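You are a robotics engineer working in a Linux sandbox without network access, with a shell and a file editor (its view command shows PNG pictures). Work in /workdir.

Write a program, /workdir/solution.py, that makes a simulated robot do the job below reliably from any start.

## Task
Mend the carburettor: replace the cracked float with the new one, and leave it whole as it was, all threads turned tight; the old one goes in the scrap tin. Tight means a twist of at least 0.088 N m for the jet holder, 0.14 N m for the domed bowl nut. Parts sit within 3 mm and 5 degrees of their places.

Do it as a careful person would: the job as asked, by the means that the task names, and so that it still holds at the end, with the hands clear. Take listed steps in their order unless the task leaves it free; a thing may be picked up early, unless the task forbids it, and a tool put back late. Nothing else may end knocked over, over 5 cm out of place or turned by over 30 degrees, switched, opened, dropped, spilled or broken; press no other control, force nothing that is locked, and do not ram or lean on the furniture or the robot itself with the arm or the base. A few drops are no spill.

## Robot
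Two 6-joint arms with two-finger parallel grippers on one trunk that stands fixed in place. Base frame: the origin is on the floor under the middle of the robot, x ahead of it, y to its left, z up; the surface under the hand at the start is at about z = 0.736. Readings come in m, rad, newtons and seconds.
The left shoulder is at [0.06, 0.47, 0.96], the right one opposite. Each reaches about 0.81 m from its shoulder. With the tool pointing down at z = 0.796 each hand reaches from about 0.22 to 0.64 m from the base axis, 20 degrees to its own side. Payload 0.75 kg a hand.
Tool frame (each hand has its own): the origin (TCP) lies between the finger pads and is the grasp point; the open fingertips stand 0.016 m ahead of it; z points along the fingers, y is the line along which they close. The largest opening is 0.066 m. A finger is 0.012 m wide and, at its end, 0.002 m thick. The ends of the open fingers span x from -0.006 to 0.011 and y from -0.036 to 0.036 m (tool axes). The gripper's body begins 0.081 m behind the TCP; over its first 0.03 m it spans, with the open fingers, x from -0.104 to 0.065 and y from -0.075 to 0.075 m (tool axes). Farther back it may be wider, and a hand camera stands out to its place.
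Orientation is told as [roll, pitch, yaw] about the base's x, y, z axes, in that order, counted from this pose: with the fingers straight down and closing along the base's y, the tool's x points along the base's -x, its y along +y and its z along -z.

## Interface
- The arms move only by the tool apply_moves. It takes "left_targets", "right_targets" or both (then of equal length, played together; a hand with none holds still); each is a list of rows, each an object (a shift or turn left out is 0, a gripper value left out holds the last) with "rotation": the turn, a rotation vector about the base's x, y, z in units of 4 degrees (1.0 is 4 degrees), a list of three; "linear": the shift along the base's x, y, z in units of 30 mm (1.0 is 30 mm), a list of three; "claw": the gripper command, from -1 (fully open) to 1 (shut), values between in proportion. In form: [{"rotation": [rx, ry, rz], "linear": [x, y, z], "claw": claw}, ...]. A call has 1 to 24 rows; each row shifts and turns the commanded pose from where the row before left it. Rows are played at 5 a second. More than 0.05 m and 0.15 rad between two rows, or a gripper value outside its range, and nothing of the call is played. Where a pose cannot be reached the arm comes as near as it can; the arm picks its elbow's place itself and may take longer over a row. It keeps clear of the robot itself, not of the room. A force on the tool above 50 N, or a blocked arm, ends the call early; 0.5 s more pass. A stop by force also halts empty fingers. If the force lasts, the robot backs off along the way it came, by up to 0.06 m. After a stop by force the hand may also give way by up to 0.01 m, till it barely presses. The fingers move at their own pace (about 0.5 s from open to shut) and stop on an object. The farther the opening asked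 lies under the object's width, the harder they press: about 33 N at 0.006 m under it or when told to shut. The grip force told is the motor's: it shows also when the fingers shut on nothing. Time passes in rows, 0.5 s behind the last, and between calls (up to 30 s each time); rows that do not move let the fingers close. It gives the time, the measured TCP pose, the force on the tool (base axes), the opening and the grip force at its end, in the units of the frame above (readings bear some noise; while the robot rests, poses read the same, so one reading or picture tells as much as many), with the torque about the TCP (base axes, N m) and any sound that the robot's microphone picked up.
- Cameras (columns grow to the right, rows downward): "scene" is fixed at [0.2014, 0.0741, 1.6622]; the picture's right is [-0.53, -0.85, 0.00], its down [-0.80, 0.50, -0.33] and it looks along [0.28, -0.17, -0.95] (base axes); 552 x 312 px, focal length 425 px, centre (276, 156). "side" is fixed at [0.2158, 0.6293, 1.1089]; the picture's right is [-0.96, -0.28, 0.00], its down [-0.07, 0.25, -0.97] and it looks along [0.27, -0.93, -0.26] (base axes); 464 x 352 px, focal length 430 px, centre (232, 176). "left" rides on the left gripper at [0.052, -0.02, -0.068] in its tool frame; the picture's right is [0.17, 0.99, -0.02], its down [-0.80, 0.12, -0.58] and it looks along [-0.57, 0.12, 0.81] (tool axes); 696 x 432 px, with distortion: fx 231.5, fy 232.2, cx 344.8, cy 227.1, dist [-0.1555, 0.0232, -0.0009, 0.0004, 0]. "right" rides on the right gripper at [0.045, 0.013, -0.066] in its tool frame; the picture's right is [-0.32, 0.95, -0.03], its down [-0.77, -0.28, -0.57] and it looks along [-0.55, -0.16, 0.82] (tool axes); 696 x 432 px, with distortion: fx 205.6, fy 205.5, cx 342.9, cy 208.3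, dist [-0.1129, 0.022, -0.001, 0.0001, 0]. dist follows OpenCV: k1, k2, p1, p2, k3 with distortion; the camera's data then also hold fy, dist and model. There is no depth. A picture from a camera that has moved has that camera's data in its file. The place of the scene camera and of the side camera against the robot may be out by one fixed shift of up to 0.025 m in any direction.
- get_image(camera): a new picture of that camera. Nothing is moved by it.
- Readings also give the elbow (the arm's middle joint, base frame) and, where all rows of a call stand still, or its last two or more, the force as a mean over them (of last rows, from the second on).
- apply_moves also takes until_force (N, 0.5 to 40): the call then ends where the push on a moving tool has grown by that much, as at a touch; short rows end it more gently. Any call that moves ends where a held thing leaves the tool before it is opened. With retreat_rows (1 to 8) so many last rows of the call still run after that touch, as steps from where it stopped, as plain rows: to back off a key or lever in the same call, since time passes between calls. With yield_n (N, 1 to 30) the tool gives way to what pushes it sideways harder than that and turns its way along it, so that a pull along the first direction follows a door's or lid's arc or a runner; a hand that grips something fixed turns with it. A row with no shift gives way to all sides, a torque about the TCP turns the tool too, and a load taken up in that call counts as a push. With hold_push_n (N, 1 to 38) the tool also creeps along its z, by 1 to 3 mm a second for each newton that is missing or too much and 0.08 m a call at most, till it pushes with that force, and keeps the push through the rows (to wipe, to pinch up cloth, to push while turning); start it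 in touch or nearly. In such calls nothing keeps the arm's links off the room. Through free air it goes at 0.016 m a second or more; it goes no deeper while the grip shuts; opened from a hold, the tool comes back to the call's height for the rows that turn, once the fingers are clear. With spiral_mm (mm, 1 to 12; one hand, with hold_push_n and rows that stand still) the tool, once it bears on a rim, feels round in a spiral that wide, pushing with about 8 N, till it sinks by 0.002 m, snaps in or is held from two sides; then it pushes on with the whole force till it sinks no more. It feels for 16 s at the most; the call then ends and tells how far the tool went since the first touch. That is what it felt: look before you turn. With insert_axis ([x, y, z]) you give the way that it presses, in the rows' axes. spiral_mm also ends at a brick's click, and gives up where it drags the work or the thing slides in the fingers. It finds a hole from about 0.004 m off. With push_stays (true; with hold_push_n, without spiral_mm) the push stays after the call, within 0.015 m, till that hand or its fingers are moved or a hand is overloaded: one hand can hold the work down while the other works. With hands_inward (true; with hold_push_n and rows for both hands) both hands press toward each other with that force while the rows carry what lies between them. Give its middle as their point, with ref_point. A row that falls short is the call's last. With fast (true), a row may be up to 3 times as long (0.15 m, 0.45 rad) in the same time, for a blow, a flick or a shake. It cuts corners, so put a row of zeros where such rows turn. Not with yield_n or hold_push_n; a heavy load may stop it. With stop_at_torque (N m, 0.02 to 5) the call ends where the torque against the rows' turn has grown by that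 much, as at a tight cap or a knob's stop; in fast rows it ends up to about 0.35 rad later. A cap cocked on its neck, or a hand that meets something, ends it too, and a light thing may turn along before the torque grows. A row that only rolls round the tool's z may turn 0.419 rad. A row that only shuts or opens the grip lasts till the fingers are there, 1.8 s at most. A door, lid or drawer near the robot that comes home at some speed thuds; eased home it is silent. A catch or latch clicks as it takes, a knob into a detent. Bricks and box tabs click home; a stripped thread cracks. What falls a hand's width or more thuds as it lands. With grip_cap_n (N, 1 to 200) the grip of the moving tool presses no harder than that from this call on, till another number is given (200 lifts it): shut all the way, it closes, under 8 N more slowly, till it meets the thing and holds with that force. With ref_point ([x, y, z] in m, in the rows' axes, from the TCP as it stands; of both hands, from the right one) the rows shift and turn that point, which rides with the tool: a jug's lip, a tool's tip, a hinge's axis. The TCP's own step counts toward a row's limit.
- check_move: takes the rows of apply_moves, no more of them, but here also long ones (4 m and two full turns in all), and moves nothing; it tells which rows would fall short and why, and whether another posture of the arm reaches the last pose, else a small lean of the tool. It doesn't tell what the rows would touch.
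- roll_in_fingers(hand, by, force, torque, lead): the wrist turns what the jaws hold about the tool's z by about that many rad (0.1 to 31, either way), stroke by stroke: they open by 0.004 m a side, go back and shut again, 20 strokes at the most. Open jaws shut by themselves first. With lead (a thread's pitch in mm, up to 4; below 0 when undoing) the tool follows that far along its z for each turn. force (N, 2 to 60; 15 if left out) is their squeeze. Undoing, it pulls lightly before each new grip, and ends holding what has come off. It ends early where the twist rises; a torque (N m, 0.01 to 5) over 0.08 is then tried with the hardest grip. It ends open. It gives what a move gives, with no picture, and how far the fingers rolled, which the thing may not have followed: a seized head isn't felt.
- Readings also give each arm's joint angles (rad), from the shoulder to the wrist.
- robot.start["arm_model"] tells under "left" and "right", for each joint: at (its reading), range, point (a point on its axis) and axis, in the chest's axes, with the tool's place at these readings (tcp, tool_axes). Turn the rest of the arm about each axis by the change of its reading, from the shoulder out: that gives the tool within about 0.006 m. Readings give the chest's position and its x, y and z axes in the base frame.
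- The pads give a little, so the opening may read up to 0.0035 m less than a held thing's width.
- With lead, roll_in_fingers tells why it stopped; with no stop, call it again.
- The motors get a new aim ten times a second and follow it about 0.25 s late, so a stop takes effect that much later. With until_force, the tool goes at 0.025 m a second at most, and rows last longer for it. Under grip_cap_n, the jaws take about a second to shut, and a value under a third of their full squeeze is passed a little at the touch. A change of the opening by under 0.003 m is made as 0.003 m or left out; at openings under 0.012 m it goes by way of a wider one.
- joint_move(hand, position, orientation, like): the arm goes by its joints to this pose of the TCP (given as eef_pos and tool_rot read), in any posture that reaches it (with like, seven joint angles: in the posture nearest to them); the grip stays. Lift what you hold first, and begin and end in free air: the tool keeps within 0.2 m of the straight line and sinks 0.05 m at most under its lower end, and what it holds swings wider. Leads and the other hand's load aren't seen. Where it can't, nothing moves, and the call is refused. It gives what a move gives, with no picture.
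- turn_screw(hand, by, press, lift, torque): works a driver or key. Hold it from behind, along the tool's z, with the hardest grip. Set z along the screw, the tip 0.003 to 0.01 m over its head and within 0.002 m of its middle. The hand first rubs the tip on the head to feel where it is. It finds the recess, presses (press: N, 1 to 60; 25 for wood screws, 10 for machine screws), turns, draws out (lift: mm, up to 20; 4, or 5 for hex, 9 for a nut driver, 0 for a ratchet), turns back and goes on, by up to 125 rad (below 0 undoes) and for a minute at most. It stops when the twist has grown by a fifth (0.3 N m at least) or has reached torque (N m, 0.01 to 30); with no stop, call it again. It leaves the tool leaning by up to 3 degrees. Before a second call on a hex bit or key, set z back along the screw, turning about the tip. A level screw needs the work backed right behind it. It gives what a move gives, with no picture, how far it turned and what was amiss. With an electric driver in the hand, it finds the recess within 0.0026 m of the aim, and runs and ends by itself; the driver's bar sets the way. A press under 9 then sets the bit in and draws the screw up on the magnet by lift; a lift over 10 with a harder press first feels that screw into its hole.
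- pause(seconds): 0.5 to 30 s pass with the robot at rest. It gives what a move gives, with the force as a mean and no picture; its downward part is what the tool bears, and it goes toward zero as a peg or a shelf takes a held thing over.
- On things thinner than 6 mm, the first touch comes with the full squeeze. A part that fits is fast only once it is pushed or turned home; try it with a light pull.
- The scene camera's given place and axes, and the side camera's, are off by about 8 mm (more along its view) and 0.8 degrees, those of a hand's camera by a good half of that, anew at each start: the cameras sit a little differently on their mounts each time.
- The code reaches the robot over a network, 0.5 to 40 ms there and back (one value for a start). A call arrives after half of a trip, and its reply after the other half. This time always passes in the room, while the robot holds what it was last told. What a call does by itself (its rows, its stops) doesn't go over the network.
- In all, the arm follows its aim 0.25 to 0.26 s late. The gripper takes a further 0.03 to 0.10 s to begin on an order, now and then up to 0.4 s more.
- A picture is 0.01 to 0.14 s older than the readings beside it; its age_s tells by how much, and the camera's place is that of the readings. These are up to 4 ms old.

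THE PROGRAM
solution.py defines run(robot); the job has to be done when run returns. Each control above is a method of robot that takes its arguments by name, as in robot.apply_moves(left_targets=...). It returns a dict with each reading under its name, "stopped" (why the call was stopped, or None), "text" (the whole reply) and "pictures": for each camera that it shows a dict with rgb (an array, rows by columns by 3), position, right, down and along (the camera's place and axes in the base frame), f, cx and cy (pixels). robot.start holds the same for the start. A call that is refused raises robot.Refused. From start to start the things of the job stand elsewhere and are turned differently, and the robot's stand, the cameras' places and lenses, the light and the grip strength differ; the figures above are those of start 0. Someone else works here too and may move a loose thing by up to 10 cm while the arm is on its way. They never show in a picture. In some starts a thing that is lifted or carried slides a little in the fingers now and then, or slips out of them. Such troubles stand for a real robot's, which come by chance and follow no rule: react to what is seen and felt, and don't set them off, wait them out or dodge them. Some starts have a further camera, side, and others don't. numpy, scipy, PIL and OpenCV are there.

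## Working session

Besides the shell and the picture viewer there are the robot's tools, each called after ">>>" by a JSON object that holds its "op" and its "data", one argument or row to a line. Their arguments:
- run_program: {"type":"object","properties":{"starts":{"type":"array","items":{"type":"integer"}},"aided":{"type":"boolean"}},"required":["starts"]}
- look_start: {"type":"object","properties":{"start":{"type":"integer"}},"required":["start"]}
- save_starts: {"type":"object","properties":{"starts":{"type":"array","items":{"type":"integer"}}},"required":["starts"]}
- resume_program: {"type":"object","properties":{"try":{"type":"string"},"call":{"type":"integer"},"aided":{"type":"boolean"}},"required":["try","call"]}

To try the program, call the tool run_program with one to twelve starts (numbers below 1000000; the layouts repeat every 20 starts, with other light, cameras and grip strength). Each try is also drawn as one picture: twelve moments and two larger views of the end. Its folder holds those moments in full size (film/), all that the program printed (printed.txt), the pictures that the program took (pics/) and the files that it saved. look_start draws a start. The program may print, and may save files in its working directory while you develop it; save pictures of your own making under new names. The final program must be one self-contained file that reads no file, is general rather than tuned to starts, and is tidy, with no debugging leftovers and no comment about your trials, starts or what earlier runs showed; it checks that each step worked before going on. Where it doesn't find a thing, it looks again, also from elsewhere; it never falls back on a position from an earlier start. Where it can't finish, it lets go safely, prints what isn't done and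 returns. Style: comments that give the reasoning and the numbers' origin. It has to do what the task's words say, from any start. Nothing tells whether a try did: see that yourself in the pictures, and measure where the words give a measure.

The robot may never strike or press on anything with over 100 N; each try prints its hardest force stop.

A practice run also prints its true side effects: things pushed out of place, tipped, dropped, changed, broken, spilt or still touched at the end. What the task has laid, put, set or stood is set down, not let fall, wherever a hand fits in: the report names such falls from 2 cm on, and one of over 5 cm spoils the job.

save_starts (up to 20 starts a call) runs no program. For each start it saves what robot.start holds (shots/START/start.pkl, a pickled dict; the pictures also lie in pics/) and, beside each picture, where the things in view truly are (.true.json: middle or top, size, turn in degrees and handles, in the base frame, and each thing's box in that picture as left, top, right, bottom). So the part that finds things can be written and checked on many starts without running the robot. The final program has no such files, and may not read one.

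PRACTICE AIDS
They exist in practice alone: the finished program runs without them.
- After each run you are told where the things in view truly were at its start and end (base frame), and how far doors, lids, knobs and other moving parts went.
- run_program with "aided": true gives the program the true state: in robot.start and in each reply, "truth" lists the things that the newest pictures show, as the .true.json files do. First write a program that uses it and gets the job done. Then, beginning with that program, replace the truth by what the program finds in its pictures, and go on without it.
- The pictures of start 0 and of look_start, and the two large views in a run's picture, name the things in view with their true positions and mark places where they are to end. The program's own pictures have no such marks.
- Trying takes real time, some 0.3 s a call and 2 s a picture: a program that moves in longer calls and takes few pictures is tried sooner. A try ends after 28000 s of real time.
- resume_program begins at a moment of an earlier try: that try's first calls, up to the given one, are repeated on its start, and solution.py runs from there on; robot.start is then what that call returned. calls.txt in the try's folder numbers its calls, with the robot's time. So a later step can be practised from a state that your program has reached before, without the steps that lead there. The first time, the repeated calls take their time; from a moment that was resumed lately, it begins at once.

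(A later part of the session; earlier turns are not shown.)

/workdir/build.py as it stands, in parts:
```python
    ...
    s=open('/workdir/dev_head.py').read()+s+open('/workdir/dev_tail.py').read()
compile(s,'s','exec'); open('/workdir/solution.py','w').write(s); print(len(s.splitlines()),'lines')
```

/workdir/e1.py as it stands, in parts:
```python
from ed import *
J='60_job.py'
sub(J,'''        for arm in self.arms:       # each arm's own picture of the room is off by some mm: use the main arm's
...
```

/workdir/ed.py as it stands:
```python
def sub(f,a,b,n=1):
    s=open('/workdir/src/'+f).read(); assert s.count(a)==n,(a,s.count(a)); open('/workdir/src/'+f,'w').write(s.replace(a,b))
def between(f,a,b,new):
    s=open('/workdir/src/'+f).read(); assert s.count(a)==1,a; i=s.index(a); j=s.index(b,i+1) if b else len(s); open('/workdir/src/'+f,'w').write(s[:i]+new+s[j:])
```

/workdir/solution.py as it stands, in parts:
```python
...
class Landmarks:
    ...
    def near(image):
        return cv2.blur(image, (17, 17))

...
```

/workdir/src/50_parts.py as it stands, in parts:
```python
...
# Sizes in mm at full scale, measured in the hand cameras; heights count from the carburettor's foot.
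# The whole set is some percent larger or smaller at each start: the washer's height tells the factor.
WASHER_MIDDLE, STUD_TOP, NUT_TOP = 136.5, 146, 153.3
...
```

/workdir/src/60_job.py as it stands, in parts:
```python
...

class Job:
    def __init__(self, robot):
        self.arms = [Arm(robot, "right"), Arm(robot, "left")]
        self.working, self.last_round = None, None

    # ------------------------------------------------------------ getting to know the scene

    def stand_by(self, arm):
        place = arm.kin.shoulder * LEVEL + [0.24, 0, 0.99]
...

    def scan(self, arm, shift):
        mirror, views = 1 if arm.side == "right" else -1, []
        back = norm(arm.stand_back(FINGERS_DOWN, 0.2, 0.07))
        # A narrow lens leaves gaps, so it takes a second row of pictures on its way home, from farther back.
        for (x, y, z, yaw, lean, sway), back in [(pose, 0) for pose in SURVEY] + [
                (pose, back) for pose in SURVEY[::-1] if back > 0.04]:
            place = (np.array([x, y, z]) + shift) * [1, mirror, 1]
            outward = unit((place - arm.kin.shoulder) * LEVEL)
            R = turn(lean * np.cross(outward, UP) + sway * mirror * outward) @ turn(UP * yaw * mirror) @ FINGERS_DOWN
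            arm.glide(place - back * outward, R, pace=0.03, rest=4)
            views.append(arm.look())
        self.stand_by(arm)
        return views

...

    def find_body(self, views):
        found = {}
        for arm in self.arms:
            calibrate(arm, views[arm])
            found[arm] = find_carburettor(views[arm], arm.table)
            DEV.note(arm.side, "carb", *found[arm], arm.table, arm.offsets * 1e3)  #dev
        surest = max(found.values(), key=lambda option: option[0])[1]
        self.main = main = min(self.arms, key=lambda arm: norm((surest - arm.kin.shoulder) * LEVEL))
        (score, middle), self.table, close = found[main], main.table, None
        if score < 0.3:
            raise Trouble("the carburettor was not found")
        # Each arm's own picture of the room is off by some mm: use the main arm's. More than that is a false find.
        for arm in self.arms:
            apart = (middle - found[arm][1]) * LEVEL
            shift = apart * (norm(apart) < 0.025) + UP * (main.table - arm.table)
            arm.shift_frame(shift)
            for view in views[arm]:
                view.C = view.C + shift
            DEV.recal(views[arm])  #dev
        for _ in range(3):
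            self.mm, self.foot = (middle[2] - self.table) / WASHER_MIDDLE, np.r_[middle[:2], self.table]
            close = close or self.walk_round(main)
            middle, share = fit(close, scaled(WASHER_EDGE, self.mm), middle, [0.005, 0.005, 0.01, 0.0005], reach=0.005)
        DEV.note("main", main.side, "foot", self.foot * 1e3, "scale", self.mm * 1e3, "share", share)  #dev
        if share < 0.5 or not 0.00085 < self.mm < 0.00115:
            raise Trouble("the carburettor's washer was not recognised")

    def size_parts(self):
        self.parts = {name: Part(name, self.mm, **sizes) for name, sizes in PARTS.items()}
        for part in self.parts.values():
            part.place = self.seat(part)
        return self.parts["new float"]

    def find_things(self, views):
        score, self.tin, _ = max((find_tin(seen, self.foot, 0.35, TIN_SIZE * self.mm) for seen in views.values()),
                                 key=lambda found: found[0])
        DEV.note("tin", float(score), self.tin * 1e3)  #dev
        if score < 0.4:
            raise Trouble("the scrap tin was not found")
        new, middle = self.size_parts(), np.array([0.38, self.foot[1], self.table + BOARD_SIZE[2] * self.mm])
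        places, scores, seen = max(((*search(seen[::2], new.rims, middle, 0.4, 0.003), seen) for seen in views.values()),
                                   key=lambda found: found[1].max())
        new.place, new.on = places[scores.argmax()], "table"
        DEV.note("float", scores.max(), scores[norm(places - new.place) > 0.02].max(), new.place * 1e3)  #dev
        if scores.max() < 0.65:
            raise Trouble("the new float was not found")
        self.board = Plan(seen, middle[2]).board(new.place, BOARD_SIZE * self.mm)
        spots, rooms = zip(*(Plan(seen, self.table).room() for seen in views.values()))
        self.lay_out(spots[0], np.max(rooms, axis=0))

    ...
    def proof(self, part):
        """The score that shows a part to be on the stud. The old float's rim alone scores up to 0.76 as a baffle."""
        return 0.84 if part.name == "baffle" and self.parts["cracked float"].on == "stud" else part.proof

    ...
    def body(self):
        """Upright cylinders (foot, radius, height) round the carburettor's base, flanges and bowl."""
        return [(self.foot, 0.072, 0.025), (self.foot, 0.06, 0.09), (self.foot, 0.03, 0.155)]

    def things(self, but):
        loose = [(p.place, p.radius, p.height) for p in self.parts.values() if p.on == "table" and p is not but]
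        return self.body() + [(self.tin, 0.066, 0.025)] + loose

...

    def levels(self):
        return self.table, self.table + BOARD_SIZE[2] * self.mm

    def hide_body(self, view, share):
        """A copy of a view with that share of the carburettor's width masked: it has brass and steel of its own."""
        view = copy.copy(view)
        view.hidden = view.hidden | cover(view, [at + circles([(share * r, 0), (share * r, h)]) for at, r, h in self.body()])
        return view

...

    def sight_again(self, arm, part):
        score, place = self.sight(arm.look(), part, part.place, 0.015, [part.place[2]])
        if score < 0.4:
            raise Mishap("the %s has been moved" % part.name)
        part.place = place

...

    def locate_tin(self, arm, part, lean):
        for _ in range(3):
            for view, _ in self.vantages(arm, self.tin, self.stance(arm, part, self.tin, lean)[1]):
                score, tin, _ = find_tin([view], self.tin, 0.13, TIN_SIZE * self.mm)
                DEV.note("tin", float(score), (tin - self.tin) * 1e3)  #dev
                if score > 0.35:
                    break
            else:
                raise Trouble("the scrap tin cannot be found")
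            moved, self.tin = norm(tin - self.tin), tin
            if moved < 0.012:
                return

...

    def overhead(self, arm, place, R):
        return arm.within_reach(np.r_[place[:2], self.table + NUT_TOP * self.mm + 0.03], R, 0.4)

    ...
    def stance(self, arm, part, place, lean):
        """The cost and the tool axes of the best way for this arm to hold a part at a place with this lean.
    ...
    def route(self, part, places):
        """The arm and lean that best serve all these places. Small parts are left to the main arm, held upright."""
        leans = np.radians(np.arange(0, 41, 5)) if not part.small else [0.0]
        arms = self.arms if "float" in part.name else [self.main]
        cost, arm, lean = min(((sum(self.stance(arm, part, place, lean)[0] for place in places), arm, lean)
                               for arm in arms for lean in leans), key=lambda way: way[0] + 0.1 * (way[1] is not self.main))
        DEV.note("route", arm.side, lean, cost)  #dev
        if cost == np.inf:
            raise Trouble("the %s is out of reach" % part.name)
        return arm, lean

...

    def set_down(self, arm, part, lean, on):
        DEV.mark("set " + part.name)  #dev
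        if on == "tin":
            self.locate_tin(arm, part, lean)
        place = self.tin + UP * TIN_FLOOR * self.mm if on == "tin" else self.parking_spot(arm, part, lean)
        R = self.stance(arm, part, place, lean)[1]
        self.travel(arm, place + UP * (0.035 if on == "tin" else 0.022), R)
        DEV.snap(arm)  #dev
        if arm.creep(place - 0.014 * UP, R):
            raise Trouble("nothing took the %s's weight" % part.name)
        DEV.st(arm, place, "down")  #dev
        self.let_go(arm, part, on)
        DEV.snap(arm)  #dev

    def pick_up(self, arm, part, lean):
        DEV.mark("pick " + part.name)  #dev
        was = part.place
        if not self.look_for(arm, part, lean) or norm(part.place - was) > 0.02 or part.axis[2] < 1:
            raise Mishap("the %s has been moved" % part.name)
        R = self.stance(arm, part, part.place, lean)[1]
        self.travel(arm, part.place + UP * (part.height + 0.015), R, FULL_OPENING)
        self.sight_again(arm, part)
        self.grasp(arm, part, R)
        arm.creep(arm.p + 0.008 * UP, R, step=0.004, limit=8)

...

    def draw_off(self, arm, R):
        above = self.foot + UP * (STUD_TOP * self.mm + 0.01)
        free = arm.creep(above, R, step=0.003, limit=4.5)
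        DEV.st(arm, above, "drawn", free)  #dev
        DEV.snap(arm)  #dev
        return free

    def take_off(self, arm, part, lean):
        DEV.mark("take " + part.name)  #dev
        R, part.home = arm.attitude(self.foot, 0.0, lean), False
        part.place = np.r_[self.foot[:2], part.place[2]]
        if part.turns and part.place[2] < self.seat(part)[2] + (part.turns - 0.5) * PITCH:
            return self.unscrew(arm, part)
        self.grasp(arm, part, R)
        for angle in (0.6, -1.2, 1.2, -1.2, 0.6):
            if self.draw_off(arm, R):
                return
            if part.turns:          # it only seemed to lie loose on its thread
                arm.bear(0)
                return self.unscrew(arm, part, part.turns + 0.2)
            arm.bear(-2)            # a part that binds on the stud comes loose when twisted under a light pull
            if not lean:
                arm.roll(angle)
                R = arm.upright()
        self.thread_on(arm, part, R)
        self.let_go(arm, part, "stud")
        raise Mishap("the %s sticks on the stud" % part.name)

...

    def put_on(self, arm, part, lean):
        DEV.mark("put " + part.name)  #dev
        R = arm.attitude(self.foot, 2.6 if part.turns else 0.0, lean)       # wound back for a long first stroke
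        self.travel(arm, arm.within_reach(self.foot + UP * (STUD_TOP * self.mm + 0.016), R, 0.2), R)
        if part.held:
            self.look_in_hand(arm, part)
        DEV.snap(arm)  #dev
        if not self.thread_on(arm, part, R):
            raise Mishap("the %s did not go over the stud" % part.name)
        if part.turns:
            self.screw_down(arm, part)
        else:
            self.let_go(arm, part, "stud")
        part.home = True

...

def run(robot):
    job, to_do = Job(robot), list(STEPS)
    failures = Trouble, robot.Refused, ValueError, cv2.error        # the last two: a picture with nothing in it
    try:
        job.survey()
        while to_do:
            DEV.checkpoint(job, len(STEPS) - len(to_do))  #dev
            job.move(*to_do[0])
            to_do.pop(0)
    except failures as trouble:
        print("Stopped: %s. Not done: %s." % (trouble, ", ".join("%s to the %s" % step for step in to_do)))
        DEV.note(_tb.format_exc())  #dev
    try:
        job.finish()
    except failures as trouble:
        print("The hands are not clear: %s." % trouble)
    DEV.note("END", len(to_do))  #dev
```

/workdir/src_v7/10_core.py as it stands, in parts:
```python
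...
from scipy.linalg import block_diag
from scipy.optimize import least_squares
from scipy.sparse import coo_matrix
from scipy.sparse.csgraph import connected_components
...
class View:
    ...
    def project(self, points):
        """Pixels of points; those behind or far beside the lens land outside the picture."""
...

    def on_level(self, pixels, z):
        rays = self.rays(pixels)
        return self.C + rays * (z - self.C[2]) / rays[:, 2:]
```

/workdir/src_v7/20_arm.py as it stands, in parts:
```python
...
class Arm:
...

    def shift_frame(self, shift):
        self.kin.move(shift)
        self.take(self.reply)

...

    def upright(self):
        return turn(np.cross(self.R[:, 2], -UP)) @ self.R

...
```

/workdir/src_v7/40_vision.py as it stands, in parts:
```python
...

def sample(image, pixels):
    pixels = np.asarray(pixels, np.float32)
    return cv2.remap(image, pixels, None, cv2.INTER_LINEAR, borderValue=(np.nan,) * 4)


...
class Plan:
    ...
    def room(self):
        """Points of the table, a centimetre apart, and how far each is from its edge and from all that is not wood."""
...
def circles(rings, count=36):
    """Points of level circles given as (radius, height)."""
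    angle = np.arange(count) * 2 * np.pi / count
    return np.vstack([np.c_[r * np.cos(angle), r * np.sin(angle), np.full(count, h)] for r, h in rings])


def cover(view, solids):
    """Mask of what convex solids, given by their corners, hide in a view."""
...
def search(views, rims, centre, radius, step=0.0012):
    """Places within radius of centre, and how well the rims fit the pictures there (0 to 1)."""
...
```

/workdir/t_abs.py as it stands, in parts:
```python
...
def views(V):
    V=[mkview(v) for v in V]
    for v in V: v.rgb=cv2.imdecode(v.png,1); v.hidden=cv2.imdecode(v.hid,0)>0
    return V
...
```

```bash
cd /workdir && cat > src/00_doc.py <<'E'
"""Replace the carburettor's cracked float.

The carburettor stands upside down and loose on the bench. On its stud sit, from the top: the domed nut, a
washer, the bowl, the jet holder, a baffle and the float. They are taken off one by one and parked on the bench,
the cracked float is set into the scrap tin, and the new float and the rest go back on in reverse order.

The fits are about a millimetre wide, while the readings are off by several millimetres and degrees and the
joints stick. Therefore:
- Each arm first surveys the bench with its hand camera and calibrates itself from those pictures. The fixed
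  cameras are too coarse and too loosely mounted to help. Heights are then felt with the fingertips.
- Moves are planned in joint space, where each joint's friction can be allowed for, and end in small
  corrections against the readings.
- Every step is checked: a grip by the opening, a fit by the height at which it lands, a nut by its twist, and
  each part's new place by a picture. After a mishap the part is sought afresh and its step goes on from there.

Units are metres, radians and newtons in the base frame, unless said otherwise. A score, from 0 to 1, is about the
share of an expected outline that lies on an edge in the pictures. Wood grain and shadows alone give up to 0.5,
so a find needs 0.55 to 0.7, the more the wider the search; 0.4 does where the thing is known to be near.
"""
E
python3 - <<'E'
from ed import *
sub('50_parts.py','is some percent larger or smaller at each start:','may be some percent larger or smaller:')
sub('60_job.py','''"""The score that shows a part to be on the stud. The old float's rim alone scores up to 0.76 as a baffle."""''',
'''"""The score that shows a part to be on the stud. The old float's own rim looks much like the baffle's."""''')
E
python3 build.py final && awk 'length>120{print FILENAME": "FNR": "length": "$0}' src/*.py | grep -v "#dev" ; python3 - <<'E'
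import ast,collections,re
s=open('/workdir/solution.py').read(); t=ast.parse(s)
words=collections.Counter(re.findall(r'[A-Za-z_]\w*',re.sub(r'#.*','',s)))
for n in ast.walk(t):
    if isinstance(n,(ast.FunctionDef,ast.ClassDef)) and words[n.name]<2: print('unused def',n.name)
    if isinstance(n,ast.FunctionDef):
        st={x.id for x in ast.walk(n) if isinstance(x,ast.Name) and isinstance(x.ctx,ast.Store)}|{a.arg for a in n.args.args}
        ld={x.id for x in ast.walk(n) if isinstance(x,ast.Name) and isinstance(x.ctx,ast.Load)}
        if st-ld-{'_'}: print(n.name,'unused',st-ld-{'_'})
ld={x.id for x in ast.walk(t) if isinstance(x,ast.Name) and isinstance(x.ctx,ast.Load)}
for n in t.body:
    if isinstance(n,ast.Assign):
        for x in ast.walk(n.targets[0]):
            if isinstance(x,ast.Name) and x.id not in ld: print('unused const',x.id)
    if isinstance(n,(ast.Import,ast.ImportFrom)):
        for a in n.names:
            if (a.asname or a.name) not in ld: print('unused import',a.name)
sa={x.attr for x in ast.walk(t) if isinstance(x,ast.Attribute) and isinstance(x.ctx,ast.Store)}
la={x.attr for x in ast.walk(t) if isinstance(x,ast.Attribute) and isinstance(x.ctx,ast.Load)}
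print('attrs',sa-la)
print('no doc',[n.name for n in ast.walk(t) if isinstance(n,(ast.FunctionDef,ast.ClassDef)) and not ast.get_docstring(n) and n.name!='__init__'])
E
```

```text
1741 lines
src/30_calib.py: 144: 121:     gripper = ndimage.binary_dilation(views[0].hidden | (brightness < 0.5 * np.percentile(brightness, 75)), iterations=5)
src/40_vision.py: 27: 122:     layers = np.array([sample(np.where(v.hidden, np.float32(np.nan), i), v.project(grid)) for v, i in zip(views, images)])
src/40_vision.py: 116: 122:         top = cv2.fillConvexPoly(np.zeros(largest.shape, np.uint8), cv2.convexHull(cv2.findNonZero(np.uint8(largest))), 1)
src/60_job.py: 101: 121:         places, scores, seen = max(((*search(seen[::2], new.rims, middle, 0.4, 0.003), seen) for seen in views.values()),
src/60_job.py: 112: 123:         """Map where a part might stand, by each spot's distance from the nearest edge or pin, and the leaflet's height."""
src/60_job.py: 241: 125:         view.hidden = view.hidden | cover(view, [at + circles([(share * r, 0), (share * r, h)]) for at, r, h in self.body()])
src/60_job.py: 442: 124:                                for arm in arms for lean in leans), key=lambda way: way[0] + 0.1 * (way[1] is not self.main))
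unused def on_level
stand_by unused {'self'}
look_in_hand unused {'self'}
grip_point unused {'self'}
face_flats unused {'self'}
unused import least_squares
attrs set()
no doc ['turn', 'turn_between', 'norm', 'unit', 'blur', 'sample', 'ring_mean', 'scaled', 'Job', 'run', 'pose', 'undistort', 'rays', 'on_level', 'shift_frame', 'upright', 'posture', 'grip', 'release', 'near', 'mount', 'cameras', 'match', 'middle', 'stand_by', 'scan', 'find_body', 'size_parts', 'find_things', 'seat', 'things', 'levels', 'sight_again', 'lies_in_tin', 'locate_tin', 'overhead', 'parking_spot', 'set_down', 'pick_up', 'draw_off', 'take_off', 'put_on']
```

```bash
cd /workdir && python3 - <<'E'
from ed import *
import re
sub('10_core.py','from scipy.optimize import least_squares\n','')
between('10_core.py','''
    def on_level(''',None,'\n')
sub('30_calib.py','''    gripper = ndimage.binary_dilation(views[0].hidden | (brightness < 0.5 * np.percentile(brightness, 75)), iterations=5)
''','''    dark = brightness < 0.5 * np.percentile(brightness, 75)
    gripper = ndimage.binary_dilation(views[0].hidden | dark, iterations=5)
''')
sub('40_vision.py','''    layers = np.array([sample(np.where(v.hidden, np.float32(np.nan), i), v.project(grid)) for v, i in zip(views, images)])
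''','''    layers = np.array([sample(np.where(view.hidden, np.float32(np.nan), image), view.project(grid))
                       for view, image in zip(views, images)])
''')
sub('40_vision.py','''        top = cv2.fillConvexPoly(np.zeros(largest.shape, np.uint8), cv2.convexHull(cv2.findNonZero(np.uint8(largest))), 1)
''','''        hull = cv2.convexHull(cv2.findNonZero(np.uint8(largest)))
        top = cv2.fillConvexPoly(np.zeros(largest.shape, np.uint8), hull, 1)
''')
sub('60_job.py','''        places, scores, seen = max(((*search(seen[::2], new.rims, middle, 0.4, 0.003), seen) for seen in views.values()),
                                   key=lambda found: found[1].max())
''','''        places, scores, seen = max(((*search(seen[::2], new.rims, middle, 0.4, 0.003), seen)
                                    for seen in views.values()), key=lambda found: found[1].max())
''')
sub('60_job.py','''Map where a part might stand, by each spot's distance from the nearest edge or pin, and the leaflet's height.''','''Map each spot's distance from the nearest edge or pin (room for a part), and the leaflet's height.''')
sub('60_job.py','''        view = copy.copy(view)
        view.hidden = view.hidden | cover(view, [at + circles([(share * r, 0), (share * r, h)]) for at, r, h in self.body()])
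''','''        solids = [at + circles([(share * radius, 0), (share * radius, height)]) for at, radius, height in self.body()]
        view = copy.copy(view)
        view.hidden = view.hidden | cover(view, solids)
''')
sub('60_job.py','''        cost, arm, lean = min(((sum(self.stance(arm, part, place, lean)[0] for place in places), arm, lean)
                               for arm in arms for lean in leans), key=lambda way: way[0] + 0.1 * (way[1] is not self.main))
''','''        ways = [(sum(self.stance(arm, part, place, lean)[0] for place in places), arm, lean)
                for arm in arms for lean in leans]
        cost, arm, lean = min(ways, key=lambda way: way[0] + 0.1 * (way[1] is not self.main))
''')
def doc(f,head,text):
    s=open('src/'+f).read(); m=list(re.finditer(r'^( *)'+re.escape(head)+r'.*:\n',s,re.M)); assert len(m)==1,(head,len(m)); m=m[0]
    open('src/'+f,'w').write(s[:m.end()]+m.group(1)+'    """'+text+'"""\n'+('\n' if head.startswith('class') else '')+s[m.end():])
doc('20_arm.py','def upright(','The present tool axes with the lean taken out.')
doc('20_arm.py','def shift_frame(',"Lay this arm's picture of the room onto the other's.")
doc('40_vision.py','def sample(','The values at these pixels; NaN outside the picture.')
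J='60_job.py'
doc(J,'class Job',"What is known of the bench, and the steps of the repair.\n\n    foot is the carburettor's place on the table, mm the length of one of its drawing's millimetres,\n    main the arm nearer to it, and working the arm that is over the bench.\n    ")
doc(J,'def scan(',"One hand's pictures from the survey poses, all moved by shift.")
doc(J,'def find_body(',"Calibrate the arms, find the carburettor and its size, and choose the main arm.")
doc(J,'def size_parts(',"Make the parts at the present scale, all on their seats; gives the new float, which is not.")
doc(J,'def find_things(',"Find the scrap tin, the new float, the board that it lies on, and the free room.")
doc(J,'def things(',"The same for all that stands on the bench, but for one part.")
doc(J,'def levels(',"The heights at which a loose part can lie: the table's and the board's.")
doc(J,'def sight_again(',"A last look from close by, where the camera's error is least.")
doc(J,'def locate_tin(',"The tin may have been moved: look till the hand is over the place where it shows.")
doc(J,'def overhead(',"The point over a place at which the hand and its load pass 3 cm above the carburettor.")
doc(J,'def set_down(',"Lower the held part into the tin or onto a free spot till that takes its weight.")
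doc(J,'def pick_up(',"Take a part that stands upright on the bench, after seeing that it is still there.")
doc(J,'def draw_off(',"Lift the held part clear of the stud. False if it resists, since a harder pull would lift the body.")
doc(J,'def take_off(',"Get a part off the stud, starting with the hand above it.")
doc(J,'def put_on(',"Fit the held part on the stud.")
doc(J,'def run(',"Do the steps in their order; where one fails for good, let go safely and tell what is left.")
E
python3 build.py final && awk 'length>120{print FILENAME": "FNR": "length": "$0}' solution.py; grep -n -B3 -A3 "^# ------" solution.py | head -80; python3 build.py dev
```

```text
1765 lines
63-    return vector / norm(vector)[..., None]
64-
65-
66:# ---------------------------------------------------------------- geometry
67-
68-class Kinematics:
69-    """The chain described by robot.start["arm_model"], in the base frame."""
--
160-        return unit(np.c_[flat, np.ones(len(flat))] @ self.R.T)
161-
162-
163:# ---------------------------------------------------------------- one arm
164-
165-class Arm:
166-    """One arm, moved in joint space so that each joint's friction can be allowed for.
--
412-        self.play([], opening=opening, rest=2)
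413-
414-
415:# ---------------------------------------------------------------- self-calibration
416-
417-def feature_tracks(views):
418-    """View number, point number and undistorted place of SIFT points that three or more views agree on."""
--
599-    arm.take(arm.reply)
600-
601-
602:# ---------------------------------------------------------------- finding things
603-
604-# Slices through a finger, measured in the hand camera: z, least x, greatest x, thickness.
605-FINGER = [(0.0155, -0.003, 0.009, 0.005), (0.0, -0.008, 0.014, 0.016), (-0.02, -0.014, 0.019, 0.030),
--
847-    fall = np.clip(norm(fall) - 0.15 if fall.ndim == 3 else fall, -1, 1)
848-    return np.nansum(fall, 1) / np.maximum(np.isfinite(fall).sum(1), 0.6 * len(edge))
849-
850:# ---------------------------------------------------------------- the carburettor's parts
851-
852-# Sizes in mm at full scale, measured in the hand cameras; heights count from the carburettor's foot.
853-# The whole set may be some percent larger or smaller: the washer's height tells the factor.
--
931-        return [corners] + [circles([(self.bore, self.height)])] * bool(self.bore)
932-
933-
934:# ---------------------------------------------------------------- the job
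935-
936-# Fingertip poses for the survey of the right arm (mirrored for the left), all over 4 cm above the tallest part:
937-# x, y, z, yaw, and the tilts away from the shoulder and across. Varied tilts and yaws bring out the offsets.
1879 lines
```

```bash
cd /workdir && head -c 80 src/50_parts.py | head -2 && (head -1 src/50_parts.py | grep -q '^$' || sed -i '1i\\' src/50_parts.py) && python3 build.py dev && grep -c "_play2" solution.py; df -h /workdir | tail -1; free -m
```

```text
# ---------------------------------------------------------------- the carburett1880 lines
0
/dev/vda        252G  8.1G   74G  10% /
               total        used        free      shared  buff/cache   available
Mem:            3984         328        3710          13         140        3656
Swap:              0           0           0
```

>>> {"op": "run_program", "data": {
  "starts": [400,401,403,405,406,409,411,413,417,419],
  "aided": false
}}

```text
start 400: the program ran to its end; ended at 3284 s after 2882 calls; force stops 0; side effects: none; picture: runs/034_start400/film.png
truly, at the start (base frame, m): carburettor body middle [0.418, -0.059, 0.809], turned -107.0 degrees; float middle [0.272, -0.254, 0.752], turned -121.0 degrees; float bowl middle [0.418, -0.059, 0.846], turned -107.0 degrees; red fibre washer middle [0.418, -0.059, 0.872], turned -107.0 degrees; domed bowl nut middle [0.418, -0.059, 0.881], turned -107.0 degrees; scrap tin top [0.491, 0.059, 0.74], turned -85.0 degrees; scrap tin middle [0.491, 0.059, 0.749], turned -85.0 degrees; carburettor parts board middle [0.321, -0.283, 0.744], turned -104.0 degrees
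truly, at the end (base frame, m): carburettor body middle [0.417, -0.066, 0.809], turned -112.0 degrees; float middle [0.417, -0.065, 0.833], turned -124.0 degrees; float bowl middle [0.416, -0.066, 0.846], turned -111.0 degrees; red fibre washer middle [0.416, -0.065, 0.872], turned -110.0 degrees; jet holder middle [0.417, -0.066, 0.857], turned 159.0 degrees; domed bowl nut middle [0.417, -0.066, 0.881], turned 9.0 degrees; cracked float middle [0.492, 0.055, 0.748], turned -107.0 degrees; scrap tin top [0.491, 0.058, 0.74], turned -85.0 degrees; carburettor parts board middle [0.321, -0.283, 0.744], turned -104.0 degrees

start 401: the program ran to its end; ended at 3166 s after 2753 calls; force stops 0; side effects: none; picture: runs/034_start401/film.png
truly, at the start (base frame, m): carburettor body middle [0.435, -0.051, 0.806], turned -96.0 degrees; float middle [0.373, -0.168, 0.749], turned -100.0 degrees; float bowl middle [0.435, -0.051, 0.843], turned -96.0 degrees; red fibre washer middle [0.435, -0.051, 0.87], turned -96.0 degrees; domed bowl nut middle [0.435, -0.051, 0.879], turned -96.0 degrees; scrap tin top [0.467, 0.115, 0.736], turned -73.0 degrees; carburettor parts board middle [0.401, -0.26, 0.74], turned -93.0 degrees; scrap tin middle [0.467, 0.115, 0.744], turned -73.0 degrees; carburettor leaflet middle [0.728, -0.104, 0.865], turned -95.0 degrees
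truly, at the end (base frame, m): carburettor body middle [0.433, -0.058, 0.806], turned -101.0 degrees; float middle [0.434, -0.058, 0.83], turned 49.0 degrees; float bowl middle [0.433, -0.059, 0.843], turned -101.0 degrees; red fibre washer middle [0.433, -0.058, 0.87], turned -105.0 degrees; domed bowl nut middle [0.433, -0.058, 0.879], turned -115.0 degrees; cracked float middle [0.472, 0.114, 0.745], turned -85.0 degrees; scrap tin top [0.467, 0.115, 0.736], turned -73.0 degrees; carburettor parts board middle [0.401, -0.26, 0.74], turned -93.0 degrees

start 403: the program ran to its end; ended at 3413 s after 2924 calls; force stops 0; side effects: none; picture: runs/034_start403/film.png
truly, at the start (base frame, m): carburettor body middle [0.327, 0.029, 0.806], turned -111.0 degrees; float middle [0.287, -0.176, 0.75], turned 71.0 degrees; float bowl middle [0.327, 0.029, 0.844], turned -111.0 degrees; red fibre washer middle [0.327, 0.029, 0.87], turned -111.0 degrees; domed bowl nut middle [0.327, 0.029, 0.879], turned -111.0 degrees; scrap tin top [0.376, 0.204, 0.737], turned -72.0 degrees; scrap tin middle [0.376, 0.204, 0.746], turned -72.0 degrees; carburettor parts board middle [0.337, -0.197, 0.741], turned -93.0 degrees; carburettor leaflet middle [0.633, 0.041, 0.866], turned -90.0 degrees
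truly, at the end (base frame, m): carburettor body middle [0.324, 0.03, 0.806], turned -114.0 degrees; float middle [0.324, 0.03, 0.83], turned 77.0 degrees; float bowl middle [0.324, 0.029, 0.844], turned -117.0 degrees; red fibre washer middle [0.323, 0.029, 0.87], turned -117.0 degrees; domed bowl nut middle [0.324, 0.03, 0.879], turned -93.0 degrees; cracked float middle [0.382, 0.202, 0.746], turned -94.0 degrees; scrap tin top [0.379, 0.202, 0.737], turned -72.0 degrees; scrap tin middle [0.379, 0.202, 0.746], turned -72.0 degrees; carburettor parts board middle [0.339, -0.195, 0.741], turned -93.0 degrees

start 405: the program ran to its end; ended at 3450 s after 2996 calls; force stops 0; side effects: none; picture: runs/034_start405/film.png
truly, at the start (base frame, m): carburettor body middle [0.318, -0.075, 0.809], turned -87.0 degrees; float middle [0.287, -0.24, 0.754], turned 175.0 degrees; float bowl middle [0.318, -0.075, 0.846], turned -87.0 degrees; red fibre washer middle [0.318, -0.075, 0.871], turned -87.0 degrees; domed bowl nut middle [0.318, -0.075, 0.88], turned -87.0 degrees; scrap tin top [0.383, 0.067, 0.742], turned -66.0 degrees; scrap tin middle [0.383, 0.067, 0.75], turned -66.0 degrees; carburettor parts board middle [0.318, -0.271, 0.746], turned -95.0 degrees; carburettor leaflet middle [0.668, -0.164, 0.871], turned -84.0 degrees
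truly, at the end (base frame, m): carburettor body middle [0.323, -0.082, 0.809], turned -96.0 degrees; float middle [0.324, -0.081, 0.833], turned 160.0 degrees; float bowl middle [0.324, -0.082, 0.846], turned -91.0 degrees; red fibre washer middle [0.323, -0.082, 0.871], turned -85.0 degrees; domed bowl nut middle [0.323, -0.082, 0.88], turned -87.0 degrees; cracked float middle [0.383, 0.066, 0.75], turned -74.0 degrees; scrap tin top [0.384, 0.066, 0.742], turned -66.0 degrees; carburettor parts board middle [0.318, -0.271, 0.746], turned -95.0 degrees

start 406: the program ran to its end; ended at 2897 s after 2466 calls; force stops 0; side effects: none; picture: runs/034_start406/film.png
truly, at the start (base frame, m): carburettor body middle [0.322, -0.087, 0.814], turned -106.0 degrees; float middle [0.275, -0.252, 0.759], turned 162.0 degrees; float bowl middle [0.322, -0.087, 0.851], turned -106.0 degrees; red fibre washer middle [0.322, -0.087, 0.876], turned -106.0 degrees; domed bowl nut middle [0.322, -0.087, 0.885], turned -106.0 degrees; scrap tin top [0.358, 0.086, 0.747], turned -94.0 degrees; scrap tin middle [0.358, 0.086, 0.755], turned -94.0 degrees; carburettor parts board middle [0.308, -0.275, 0.751], turned -92.0 degrees; carburettor leaflet middle [0.656, -0.139, 0.876], turned -100.0 degrees
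truly, at the end (base frame, m): carburettor body middle [0.316, -0.101, 0.814], turned -113.0 degrees; float middle [0.316, -0.101, 0.838], turned 164.0 degrees; baffle plate middle [0.316, -0.101, 0.852], turned -111.0 degrees; float bowl middle [0.316, -0.101, 0.851], turned -112.0 degrees; red fibre washer middle [0.315, -0.101, 0.876], turned -110.0 degrees; domed bowl nut middle [0.316, -0.101, 0.885], turned 53.0 degrees; cracked float middle [0.362, 0.082, 0.755], turned -94.0 degrees; scrap tin top [0.358, 0.085, 0.747], turned -94.0 degrees; carburettor parts board middle [0.308, -0.275, 0.751], turned -93.0 degrees

start 409: the program ran to its end; ended at 3175 s after 2710 calls; force stops 0; side effects: none; picture: runs/034_start409/film.png
truly, at the start (base frame, m): carburettor body middle [0.326, -0.106, 0.807], turned -63.0 degrees; float middle [0.386, -0.256, 0.752], turned -34.0 degrees; float bowl middle [0.326, -0.106, 0.843], turned -63.0 degrees; red fibre washer middle [0.326, -0.106, 0.869], turned -63.0 degrees; domed bowl nut middle [0.326, -0.106, 0.878], turned -63.0 degrees; scrap tin top [0.43, 0.067, 0.74], turned -111.0 degrees; scrap tin middle [0.43, 0.067, 0.748], turned -111.0 degrees; carburettor parts board middle [0.395, -0.324, 0.744], turned -93.0 degrees; carburettor leaflet middle [0.758, 0.02, 0.869], turned -96.0 degrees
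truly, at the end (base frame, m): carburettor body middle [0.322, -0.107, 0.807], turned -61.0 degrees; float middle [0.322, -0.108, 0.83], turned -12.0 degrees; float bowl middle [0.322, -0.107, 0.843], turned -66.0 degrees; red fibre washer middle [0.323, -0.107, 0.869], turned -53.0 degrees; domed bowl nut middle [0.322, -0.107, 0.878], turned -139.0 degrees; cracked float middle [0.434, 0.068, 0.748], turned -44.0 degrees; scrap tin top [0.43, 0.067, 0.74], turned -111.0 degrees; carburettor parts board middle [0.396, -0.323, 0.744], turned -93.0 degrees

start 411: the program ran to its end; ended at 3213 s after 2750 calls; force stops 0; side effects: none; picture: runs/034_start411/film.png
truly, at the start (base frame, m): carburettor body middle [0.383, -0.023, 0.802], turned -82.0 degrees; float middle [0.37, -0.187, 0.746], turned -105.0 degrees; float bowl middle [0.383, -0.023, 0.838], turned -82.0 degrees; red fibre washer middle [0.383, -0.023, 0.864], turned -82.0 degrees; domed bowl nut middle [0.383, -0.023, 0.873], turned -82.0 degrees; scrap tin top [0.454, 0.13, 0.734], turned -97.0 degrees; carburettor parts board middle [0.353, -0.253, 0.738], turned -105.0 degrees; scrap tin middle [0.454, 0.13, 0.743], turned -97.0 degrees; carburettor leaflet middle [0.691, -0.029, 0.863], turned -100.0 degrees
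truly, at the end (base frame, m): carburettor body middle [0.378, -0.028, 0.802], turned -84.0 degrees; float middle [0.378, -0.028, 0.825], turned -113.0 degrees; baffle plate middle [0.378, -0.029, 0.84], turned -84.0 degrees; float bowl middle [0.379, -0.028, 0.838], turned -88.0 degrees; red fibre washer middle [0.378, -0.028, 0.864], turned -123.0 degrees; domed bowl nut middle [0.378, -0.028, 0.873], turned 59.0 degrees; cracked float middle [0.455, 0.131, 0.742], turned -68.0 degrees; scrap tin top [0.454, 0.13, 0.734], turned -97.0 degrees; carburettor parts board middle [0.353, -0.253, 0.738], turned -105.0 degrees

start 413: the program ran to its end; ended at 4238 s after 3802 calls; force stops 0; side effects: none; picture: runs/034_start413/film.png
truly, at the start (base frame, m): carburettor body middle [0.478, -0.074, 0.806], turned -81.0 degrees; float middle [0.447, -0.289, 0.75], turned 30.0 degrees; float bowl middle [0.478, -0.074, 0.843], turned -81.0 degrees; red fibre washer middle [0.478, -0.074, 0.869], turned -81.0 degrees; domed bowl nut middle [0.478, -0.074, 0.878], turned -81.0 degrees; scrap tin top [0.464, 0.076, 0.738], turned -89.0 degrees; scrap tin middle [0.464, 0.076, 0.747], turned -89.0 degrees; carburettor parts board middle [0.499, -0.296, 0.742], turned -82.0 degrees
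truly, at the end (base frame, m): carburettor body middle [0.477, -0.074, 0.806], turned -81.0 degrees; float middle [0.477, -0.073, 0.83], turned 55.0 degrees; baffle plate middle [0.478, -0.073, 0.845], turned -77.0 degrees; float bowl middle [0.477, -0.074, 0.843], turned -81.0 degrees; red fibre washer middle [0.477, -0.074, 0.869], turned -78.0 degrees; jet holder middle [0.477, -0.074, 0.855], turned -112.0 degrees; domed bowl nut middle [0.477, -0.074, 0.878], turned -172.0 degrees; cracked float middle [0.465, 0.072, 0.747], turned -108.0 degrees; scrap tin top [0.464, 0.076, 0.738], turned -89.0 degrees; carburettor parts board middle [0.501, -0.294, 0.742], turned -83.0 degrees

start 417: the program ran to its end; ended at 3114 s after 2717 calls; force stops 0; side effects: none; picture: runs/034_start417/film.png
truly, at the start (base frame, m): carburettor body middle [0.312, 0.14, 0.817], turned -70.0 degrees; float middle [0.33, -0.017, 0.764], turned 51.0 degrees; float bowl middle [0.312, 0.14, 0.852], turned -70.0 degrees; red fibre washer middle [0.312, 0.14, 0.876], turned -70.0 degrees; domed bowl nut middle [0.312, 0.14, 0.885], turned -70.0 degrees; scrap tin top [0.342, 0.279, 0.753], turned -72.0 degrees; carburettor parts board middle [0.393, -0.105, 0.756], turned -78.0 degrees; scrap tin middle [0.342, 0.279, 0.762], turned -72.0 degrees; carburettor leaflet middle [0.672, 0.206, 0.881], turned -77.0 degrees
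truly, at the end (base frame, m): carburettor body middle [0.311, 0.144, 0.817], turned -73.0 degrees; float middle [0.311, 0.144, 0.839], turned 60.0 degrees; float bowl middle [0.311, 0.144, 0.852], turned -71.0 degrees; red fibre washer middle [0.311, 0.144, 0.876], turned -76.0 degrees; domed bowl nut middle [0.311, 0.144, 0.885], turned -123.0 degrees; cracked float middle [0.342, 0.278, 0.761], turned 36.0 degrees; scrap tin top [0.343, 0.279, 0.753], turned -72.0 degrees; scrap tin middle [0.343, 0.279, 0.762], turned -72.0 degrees; carburettor parts board middle [0.394, -0.106, 0.756], turned -77.0 degrees

start 419: the program ran to its end; ended at 8312 s after 6903 calls; force stops 0; side effects: none; picture: runs/034_start419/film.png
truly, at the start (base frame, m): carburettor body middle [0.33, -0.07, 0.814], turned -116.0 degrees; float middle [0.31, -0.337, 0.76], turned 14.0 degrees; float bowl middle [0.33, -0.07, 0.849], turned -116.0 degrees; red fibre washer middle [0.33, -0.07, 0.874], turned -116.0 degrees; domed bowl nut middle [0.33, -0.07, 0.883], turned -116.0 degrees; scrap tin top [0.465, 0.043, 0.748], turned -97.0 degrees; scrap tin middle [0.465, 0.043, 0.756], turned -97.0 degrees; carburettor parts board middle [0.353, -0.365, 0.752], turned -96.0 degrees
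truly, at the end (base frame, m): carburettor body middle [0.319, -0.151, 0.814], turned 153.0 degrees; float middle [0.32, -0.151, 0.837], turned -45.0 degrees; float bowl middle [0.319, -0.152, 0.849], turned 153.0 degrees; red fibre washer middle [0.319, -0.152, 0.874], turned 150.0 degrees; jet holder middle [0.319, -0.151, 0.86], turned -13.0 degrees; domed bowl nut middle [0.319, -0.151, 0.883], turned 36.0 degrees; cracked float middle [0.466, 0.042, 0.756], turned -97.0 degrees; scrap tin top [0.465, 0.043, 0.748], turned -97.0 degrees; carburettor parts board middle [0.354, -0.364, 0.752], turned -96.0 degrees
Stopped: the domed nut has been moved. Not done: domed nut to the stud.
```

```bash
cd /workdir; grep -H "MISHAP\|STOP\|RESURVEY\|END\|RSS" runs/034_*/notes.txt | cut -c10-150; grep -H inspect runs/034_*/notes.txt | awk '{printf "%s ", ($1!=l? "\n"$1:"") ; l=$1}' >/dev/null; for r in runs/034_*; do echo -n "$r: "; grep inspect $r/notes.txt | awk '{printf "%s/%s ",$3,$4}'; echo; done
```

```text
start400/notes.txt:2882 END 0
start400/notes.txt:2882 RSS 371 cpu 72.37
start401/notes.txt: 197 STOP stopped in row 3 (right hand): the held thing left the tool; the commanded pose is now the measured one
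start401/notes.txt: 198 MISHAP the right arm was stopped on its way [430.91 -54.01 876.01]
start401/notes.txt:2753 END 0
start401/notes.txt:2753 RSS 373 cpu 62.64
start403/notes.txt:2076 STOP stopped in row 6 (left hand): the held thing left the tool; the commanded pose is now the measured one
start403/notes.txt:2077 MISHAP the bowl slipped out of the fingers [422.05 492.08 864.55]
start403/notes.txt:2924 END 0
start403/notes.txt:2924 RSS 370 cpu 68.89
start405/notes.txt:1548 MISHAP the jet holder has been moved [ 452.01 -226.77  768.13]
start405/notes.txt:2534 MISHAP the domed nut did not take its thread [324.02 -79.07 894.84]
start405/notes.txt:2996 END 0
start405/notes.txt:2996 RSS 382 cpu 67.5
start406/notes.txt:2466 END 0
start406/notes.txt:2466 RSS 376 cpu 61.95
start409/notes.txt:2710 END 0
start409/notes.txt:2710 RSS 386 cpu 65.68
start411/notes.txt:2750 END 0
start411/notes.txt:2750 RSS 372 cpu 65.11
start413/notes.txt: 189 STOP stopped in row 3 (right hand): the held thing left the tool; the commanded pose is now the measured one
start413/notes.txt: 190 MISHAP the right arm was stopped on its way [481.81 -80.85 875.21]
start413/notes.txt: 929 STOP stopped in row 4 (right hand): the held thing left the tool; the commanded pose is now the measured one
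start413/notes.txt: 930 MISHAP the right arm was stopped on its way [484.18 -78.73 866.36]
start413/notes.txt:1067 STOP stopped in row 7 (right hand): the held thing left the tool; the commanded pose is now the measured one
start413/notes.txt:1068 MISHAP the right arm was stopped on its way [476.64 -70.2  861.89]
start413/notes.txt:1233 STOP stopped in row 2 (right hand): the held thing left the tool; the commanded pose is now the measured one
start413/notes.txt:1234 MISHAP the jet holder slipped out of the fingers [ 330.38 -151.24  763.41]
start413/notes.txt:1329 MISHAP the fingers did not get round the baffle [487.74 -76.75 850.12]
start413/notes.txt:2935 MISHAP the bowl did not go over the stud [487.99 -76.91 846.81]
start413/notes.txt:3802 END 0
start413/notes.txt:3802 RSS 381 cpu 74.12
start417/notes.txt:2717 END 0
start417/notes.txt:2717 RSS 376 cpu 65.83
start419/notes.txt:4826 MISHAP the domed nut has been moved [ 389.78 -341.81  788.48]
start419/notes.txt:6903 END 1
start419/notes.txt:6903 RSS 377 cpu 247.2
runs/034_start400: 0/0.9381 0/0.6828 0/0.8779 0/0.8611 0/1 0/0.8785 
runs/034_start401: 0/0.7776 0/0.9005 0/0.6971 0/0.9544 0/0.9077 0/1 0/0.7963 
runs/034_start403: 0/0.9488 0/0.7103 0/0.9546 0/0.8834 0/1 0/0.8901 
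runs/034_start405: 0/0.9494 0/0.7043 0/0.9594 0/0.8637 0/0.99 0/0.826 
runs/034_start406: 0/0.8583 0/0.7749 0/0.8647 0/0.8508 0/1 0/0.9875 
runs/034_start409: 0/0.7936 0/0.7083 0/0.8575 0/0.8882 0/1 0/0.7658 
runs/034_start411: 0/0.8663 0/0.7195 0/0.9126 0/0.8802 0/1 0/0.9485 
runs/034_start413: 0/0.9501 0/0.9623 0/0.946 0/0.9708 0/0.8696 0/0.8061 0/0.9302 0/0.8525 0/1 0/0.9824 
runs/034_start417: 0/0.867 0/0.8308 0/0.8482 0/0.9372 0/1 0/0.7648 
runs/034_start419: 0/0.7955 0/0.7064 0/0.9254 0/0.8754 0/1 0/0.5363 0/0.584 0/0.5505 0/0.5744 0/0.5321 0/0.5697 
```

```bash
cd /workdir && sed -n '/CP 11/,$p' runs/034_start419/notes.txt | cut -c1-170 | head -120
```

```text
2308 CP 11
2308 body [ 0.03  0.01 -0.86] 1
2308 route right 0 0
2308 == pick domed nut
2314 seen [ 0.25 -0.06  0.  ] 0.8668 0.7564
2318 seen [ 0.4  -0.29 -0.  ] 0.9217
2355 touched [-0.2 -0.2 0.1] w27.1 F0 
2360 seen [-0.17  0.23 -0.  ] 0.9668
2368 pre-grip [-0.1 0.1 0.7] w26.9 F-1 
2369 gripped [1.2 0.8 3.6] w12.6 F-0 
2375 == put domed nut
2399 contact [ 0. -0.  0.] [-0.3 -0.1 -1.0] w12.6 F14 
2414 done up 0.8686 [ 0.03  0.   -0.04 -0.02] [-0.0 -0.8 4.5] w12.6 F4 
2422 nut at [-5.6  -0.09  0.63] 0.5664
2431 regrip [-1.5 -1.5 -1.4] w12.6 F0 
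2449 done up 1.696 [-0.04 -0.02  0.   -0.01] [3.5 -8.0 6.4] w12.6 F-1 
2458 nut at [-0.68 -2.45  2.33] 0.5669
2474 regrip [0.1 -2.0 -0.6] w12.6 F-0 
2488 done up 2.524 [-0.07  0.01 -0.02 -0.05] [4.1 -6.9 6.9] w12.6 F1 
2498 nut at [ 0.08 -3.23  1.5 ] 0.5459
2515 regrip [1.5 -1.0 0.3] w12.6 F0 
2530 done up 3.351 [-0.02  0.02 -0.02 -0.04] [3.6 -3.9 6.7] w12.6 F1 
2538 nut at [-0.48 -1.17  2.05] 0.5802
2546 regrip [1.1 -1.3 -1.0] w12.6 F-1 
2565 done up 4.197 [-0.03 -0.04 -0.05 -0.05] [4.7 -7.7 3.9] w12.6 F1 
2571 nut at [ 1.   -2.84  4.26] 0.5754
2587 regrip [1.5 -1.8 0.9] w12.6 F1 
2617 done up 5.028 [-0.01 -0.01  0.   -0.01] [3.6 -7.6 4.8] w12.6 F8 
2623 nut at [ 1.97 -4.46 -3.94] 0.6004
2630 regrip [1.6 0.4 -0.1] w12.6 F-0 
2675 done up 5.852 [0.01 0.01 0.03 0.11] [1.7 -3.1 3.0] w12.6 F0 
2681 nut at [ 4.77 -0.43 -3.6 ] 0.6068
2689 regrip [0.2 -0.3 0.3] w12.6 F0 
2694 snug 5.875 [0.01 0.03 0.11 0.15] [-0.5 -0.6 3.5] w12.6 F1 
2700 nut at [-0.04 -0.7  -3.44] 0.6281
2707 regrip [0.3 0.2 0.4] w12.4 F0 
2714 twists [0.2  0.23 0.24 0.25 0.3 ]
2714 tight [-1.5 -0.4 3.4] w12.4 F13 
2716 released [-0.3 -0.3 -0.0] w27.4 F-1 
2737 inspect 0 0.5363 [-4.6 -1.   0. ]
2740 seen [ -13.8    -5.4  -132.83] 0 -0.1
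2740 seen [-113.5    -8.37 -132.83] 0.3141 0.1978
2740 fallen 0.2983 [ 0.35 -0.16  0.75] [0. 0. 1.] upright 0.2983 else 0.2948
2746 seen [ -13.8    -5.4  -132.83] 0 -0.1
2746 seen [ 176.39   99.47 -132.83] 0.3874 0.2894
2746 fallen 0.2623 [ 0.41 -0.1   0.75] [0. 0. 1.] upright 0.2623 else 0.231
2752 seen [ -13.8    -5.4  -132.83] 0 -0.1
2752 seen [ 179.5    90.79 -132.83] 0.4098 0.3001
2752 fallen 0.4109 [ 0.39 -0.09  0.75] [0. 0. 1.] upright 0.4109 else 0.3583
2761 seen [ -13.8    -5.4  -132.83] 0 -0.1
2761 seen [-109.53   22.47 -132.83] 0.4039 0.3346
2761 fallen 0.348 [ 0.37 -0.03  0.75] [-0.87  0.5   0.  ] upright 0.3435 else 0.3435
2769 seen [ -13.8    -5.4  -132.83] 0 -0.1
2769 seen [-113.75    0.89 -132.83] 0.4211 0.3112
2769 fallen 0.3133 [ 0.36 -0.02  0.75] [0. 0. 1.] upright 0.3133 else 0.3047
2775 seen [ -13.8    -5.4  -132.83] 0 -0.1
2775 seen [-152.53  -72.41 -132.83] 0.3373 0.2358
2775 fallen 0.3268 [ 0.36 -0.15  0.75] [0. 0. 1.] upright 0.3268 else 0.293
2781 seen [ -13.8    -5.4  -132.83] 0 -0.1
2781 seen [  -7.8  -172.46 -125.15] 0.1306 0.1926
2781 fallen 0.2843 [ 0.32 -0.16  0.75] [0. 0. 1.] upright 0.2843 else 0.2569
2794 body [-2.38 -0.31  0.68] 0.993
2794 body [ 0.02 -0.    0.74] 0.9862
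2794 route right 0 0
2794 == take domed nut
2827 flats [13.2 14.9 14.2] 0.4533
2833 nut at [ 1.31 -2.53 -3.9 ] 0.6604
2854 regrip [-0.1 -0.6 -1.0] w12.5 F-1 
2858 undone 0.7829 [-5.1 0.3 2.4] w12.4 F13 
2865 nut at [-3.33  4.98 -4.26] 0.6027
2882 regrip [-0.1 -0.5 1.2] w12.6 F-1 
2885 undone 1.617 [2.2 -1.4 6.0] w12.6 F0 
2891 nut at [ 0.82 -5.37 -4.34] 0.5781
2905 regrip [0.2 -0.1 -1.5] w12.6 F-0 
2908 undone 2.449 [-2.8 1.1 4.1] w12.6 F4 
2914 nut at [-1.3   5.65 -4.55] 0.6028
2935 regrip [0.1 1.0 -0.3] w12.6 F0 
2938 undone 3.283 [2.9 -0.3 6.3] w12.6 F-1 
2945 nut at [-0.13 -7.12 -0.28] 0.5579
2959 regrip [1.3 0.4 0.0] w12.8 F-0 
2963 undone 4.115 [-2.0 1.9 7.3] w12.6 F1 
2969 nut at [ 1.    8.04 -4.93] 0.5496
2980 regrip [-0.1 -0.3 -1.0] w12.6 F-1 
2983 undone 4.949 [2.8 -1.3 7.2] w12.6 F-0 
2991 nut at [-0.11 -8.41 -1.07] 0.5844
3004 regrip [1.8 0.3 0.1] w12.6 F1 
3007 undone 5.781 [-1.7 2.3 8.6] w12.6 F6 
3015 nut at [ 0.17 -0.25 -2.69] 0.5645
3022 regrip [2.0 -0.1 -0.6] w12.6 F-1 
3025 undone 6.612 [-1.7 2.6 9.0] w12.6 F2 
3031 nut at [ 1.13  8.76 -5.11] 0.5492
3043 regrip [-0.1 -0.0 -0.3] w12.6 F-1 
3046 undone 7.446 [2.1 -2.3 9.2] w12.6 F-0 
3058 drawn True [-0.9 1.3 0.5] w12.6 F-3 
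3058 == set domed nut
3084 down [-0.1 1.1 0.5] w12.6 F6 
3087 released [1.0 0.7 -0.3] w27.6 F-0 
3100 seen [ 1.85  1.68 -0.41] 0.8035 0.701
3117 body [ 0.53 -3.39 -1.16] 1
3117 route right 0 0
3117 == pick domed nut
3123 seen [-0.36  0.36  0.  ] 0.8318 0.7267
3127 seen [ 0.42 -0.53 -0.  ] 0.9288
3177 touched [1.4 1.6 0.0] w26.9 F-0 
3184 seen [ 0.05  0.69 -0.  ] 0.9568
3191 pre-grip [-0.7 0.0 0.8] w26.7 F-1 
3192 gripped [0.2 0.6 3.7] w12.6 F1 
3199 == put domed nut
3242 contact [ 0. -0.  0.] [0.6 0.4 1.1] w12.6 F10 
3258 done up 0.869 [-0.02 -0.04  0.   -0.03] [-0.0 -1.6 6.8] w12.6 F1 
3264 nut at [-5.85 -1.02  0.72] 0.566
3271 regrip [1.4 -0.7 -1.7] w12.6 F-0 
3287 done up 1.697 [-0.01 -0.01  0.   -0.01] [4.3 -4.8 6.6] w12.6 F0 
3293 nut at [ 9.4  -2.54 -5.54] 0.5475
3300 regrip [-0.6 0.2 1.3] w12.6 F1 
3316 done up 2.524 [ 0.01 -0.02 -0.04 -0.01] [-3.7 2.2 8.5] w12.6 F0 
3322 nut at [-0.31  0.15 -5.08] 0.5487
3336 regrip [-0.6 0.6 1.2] w12.6 F-1 
3352 done up 3.352 [0.01 0.03 0.   0.02] [-1.7 2.2 7.7] w12.6 F-2 
3359 nut at [-6.94  1.4   2.52] 0.5551
```

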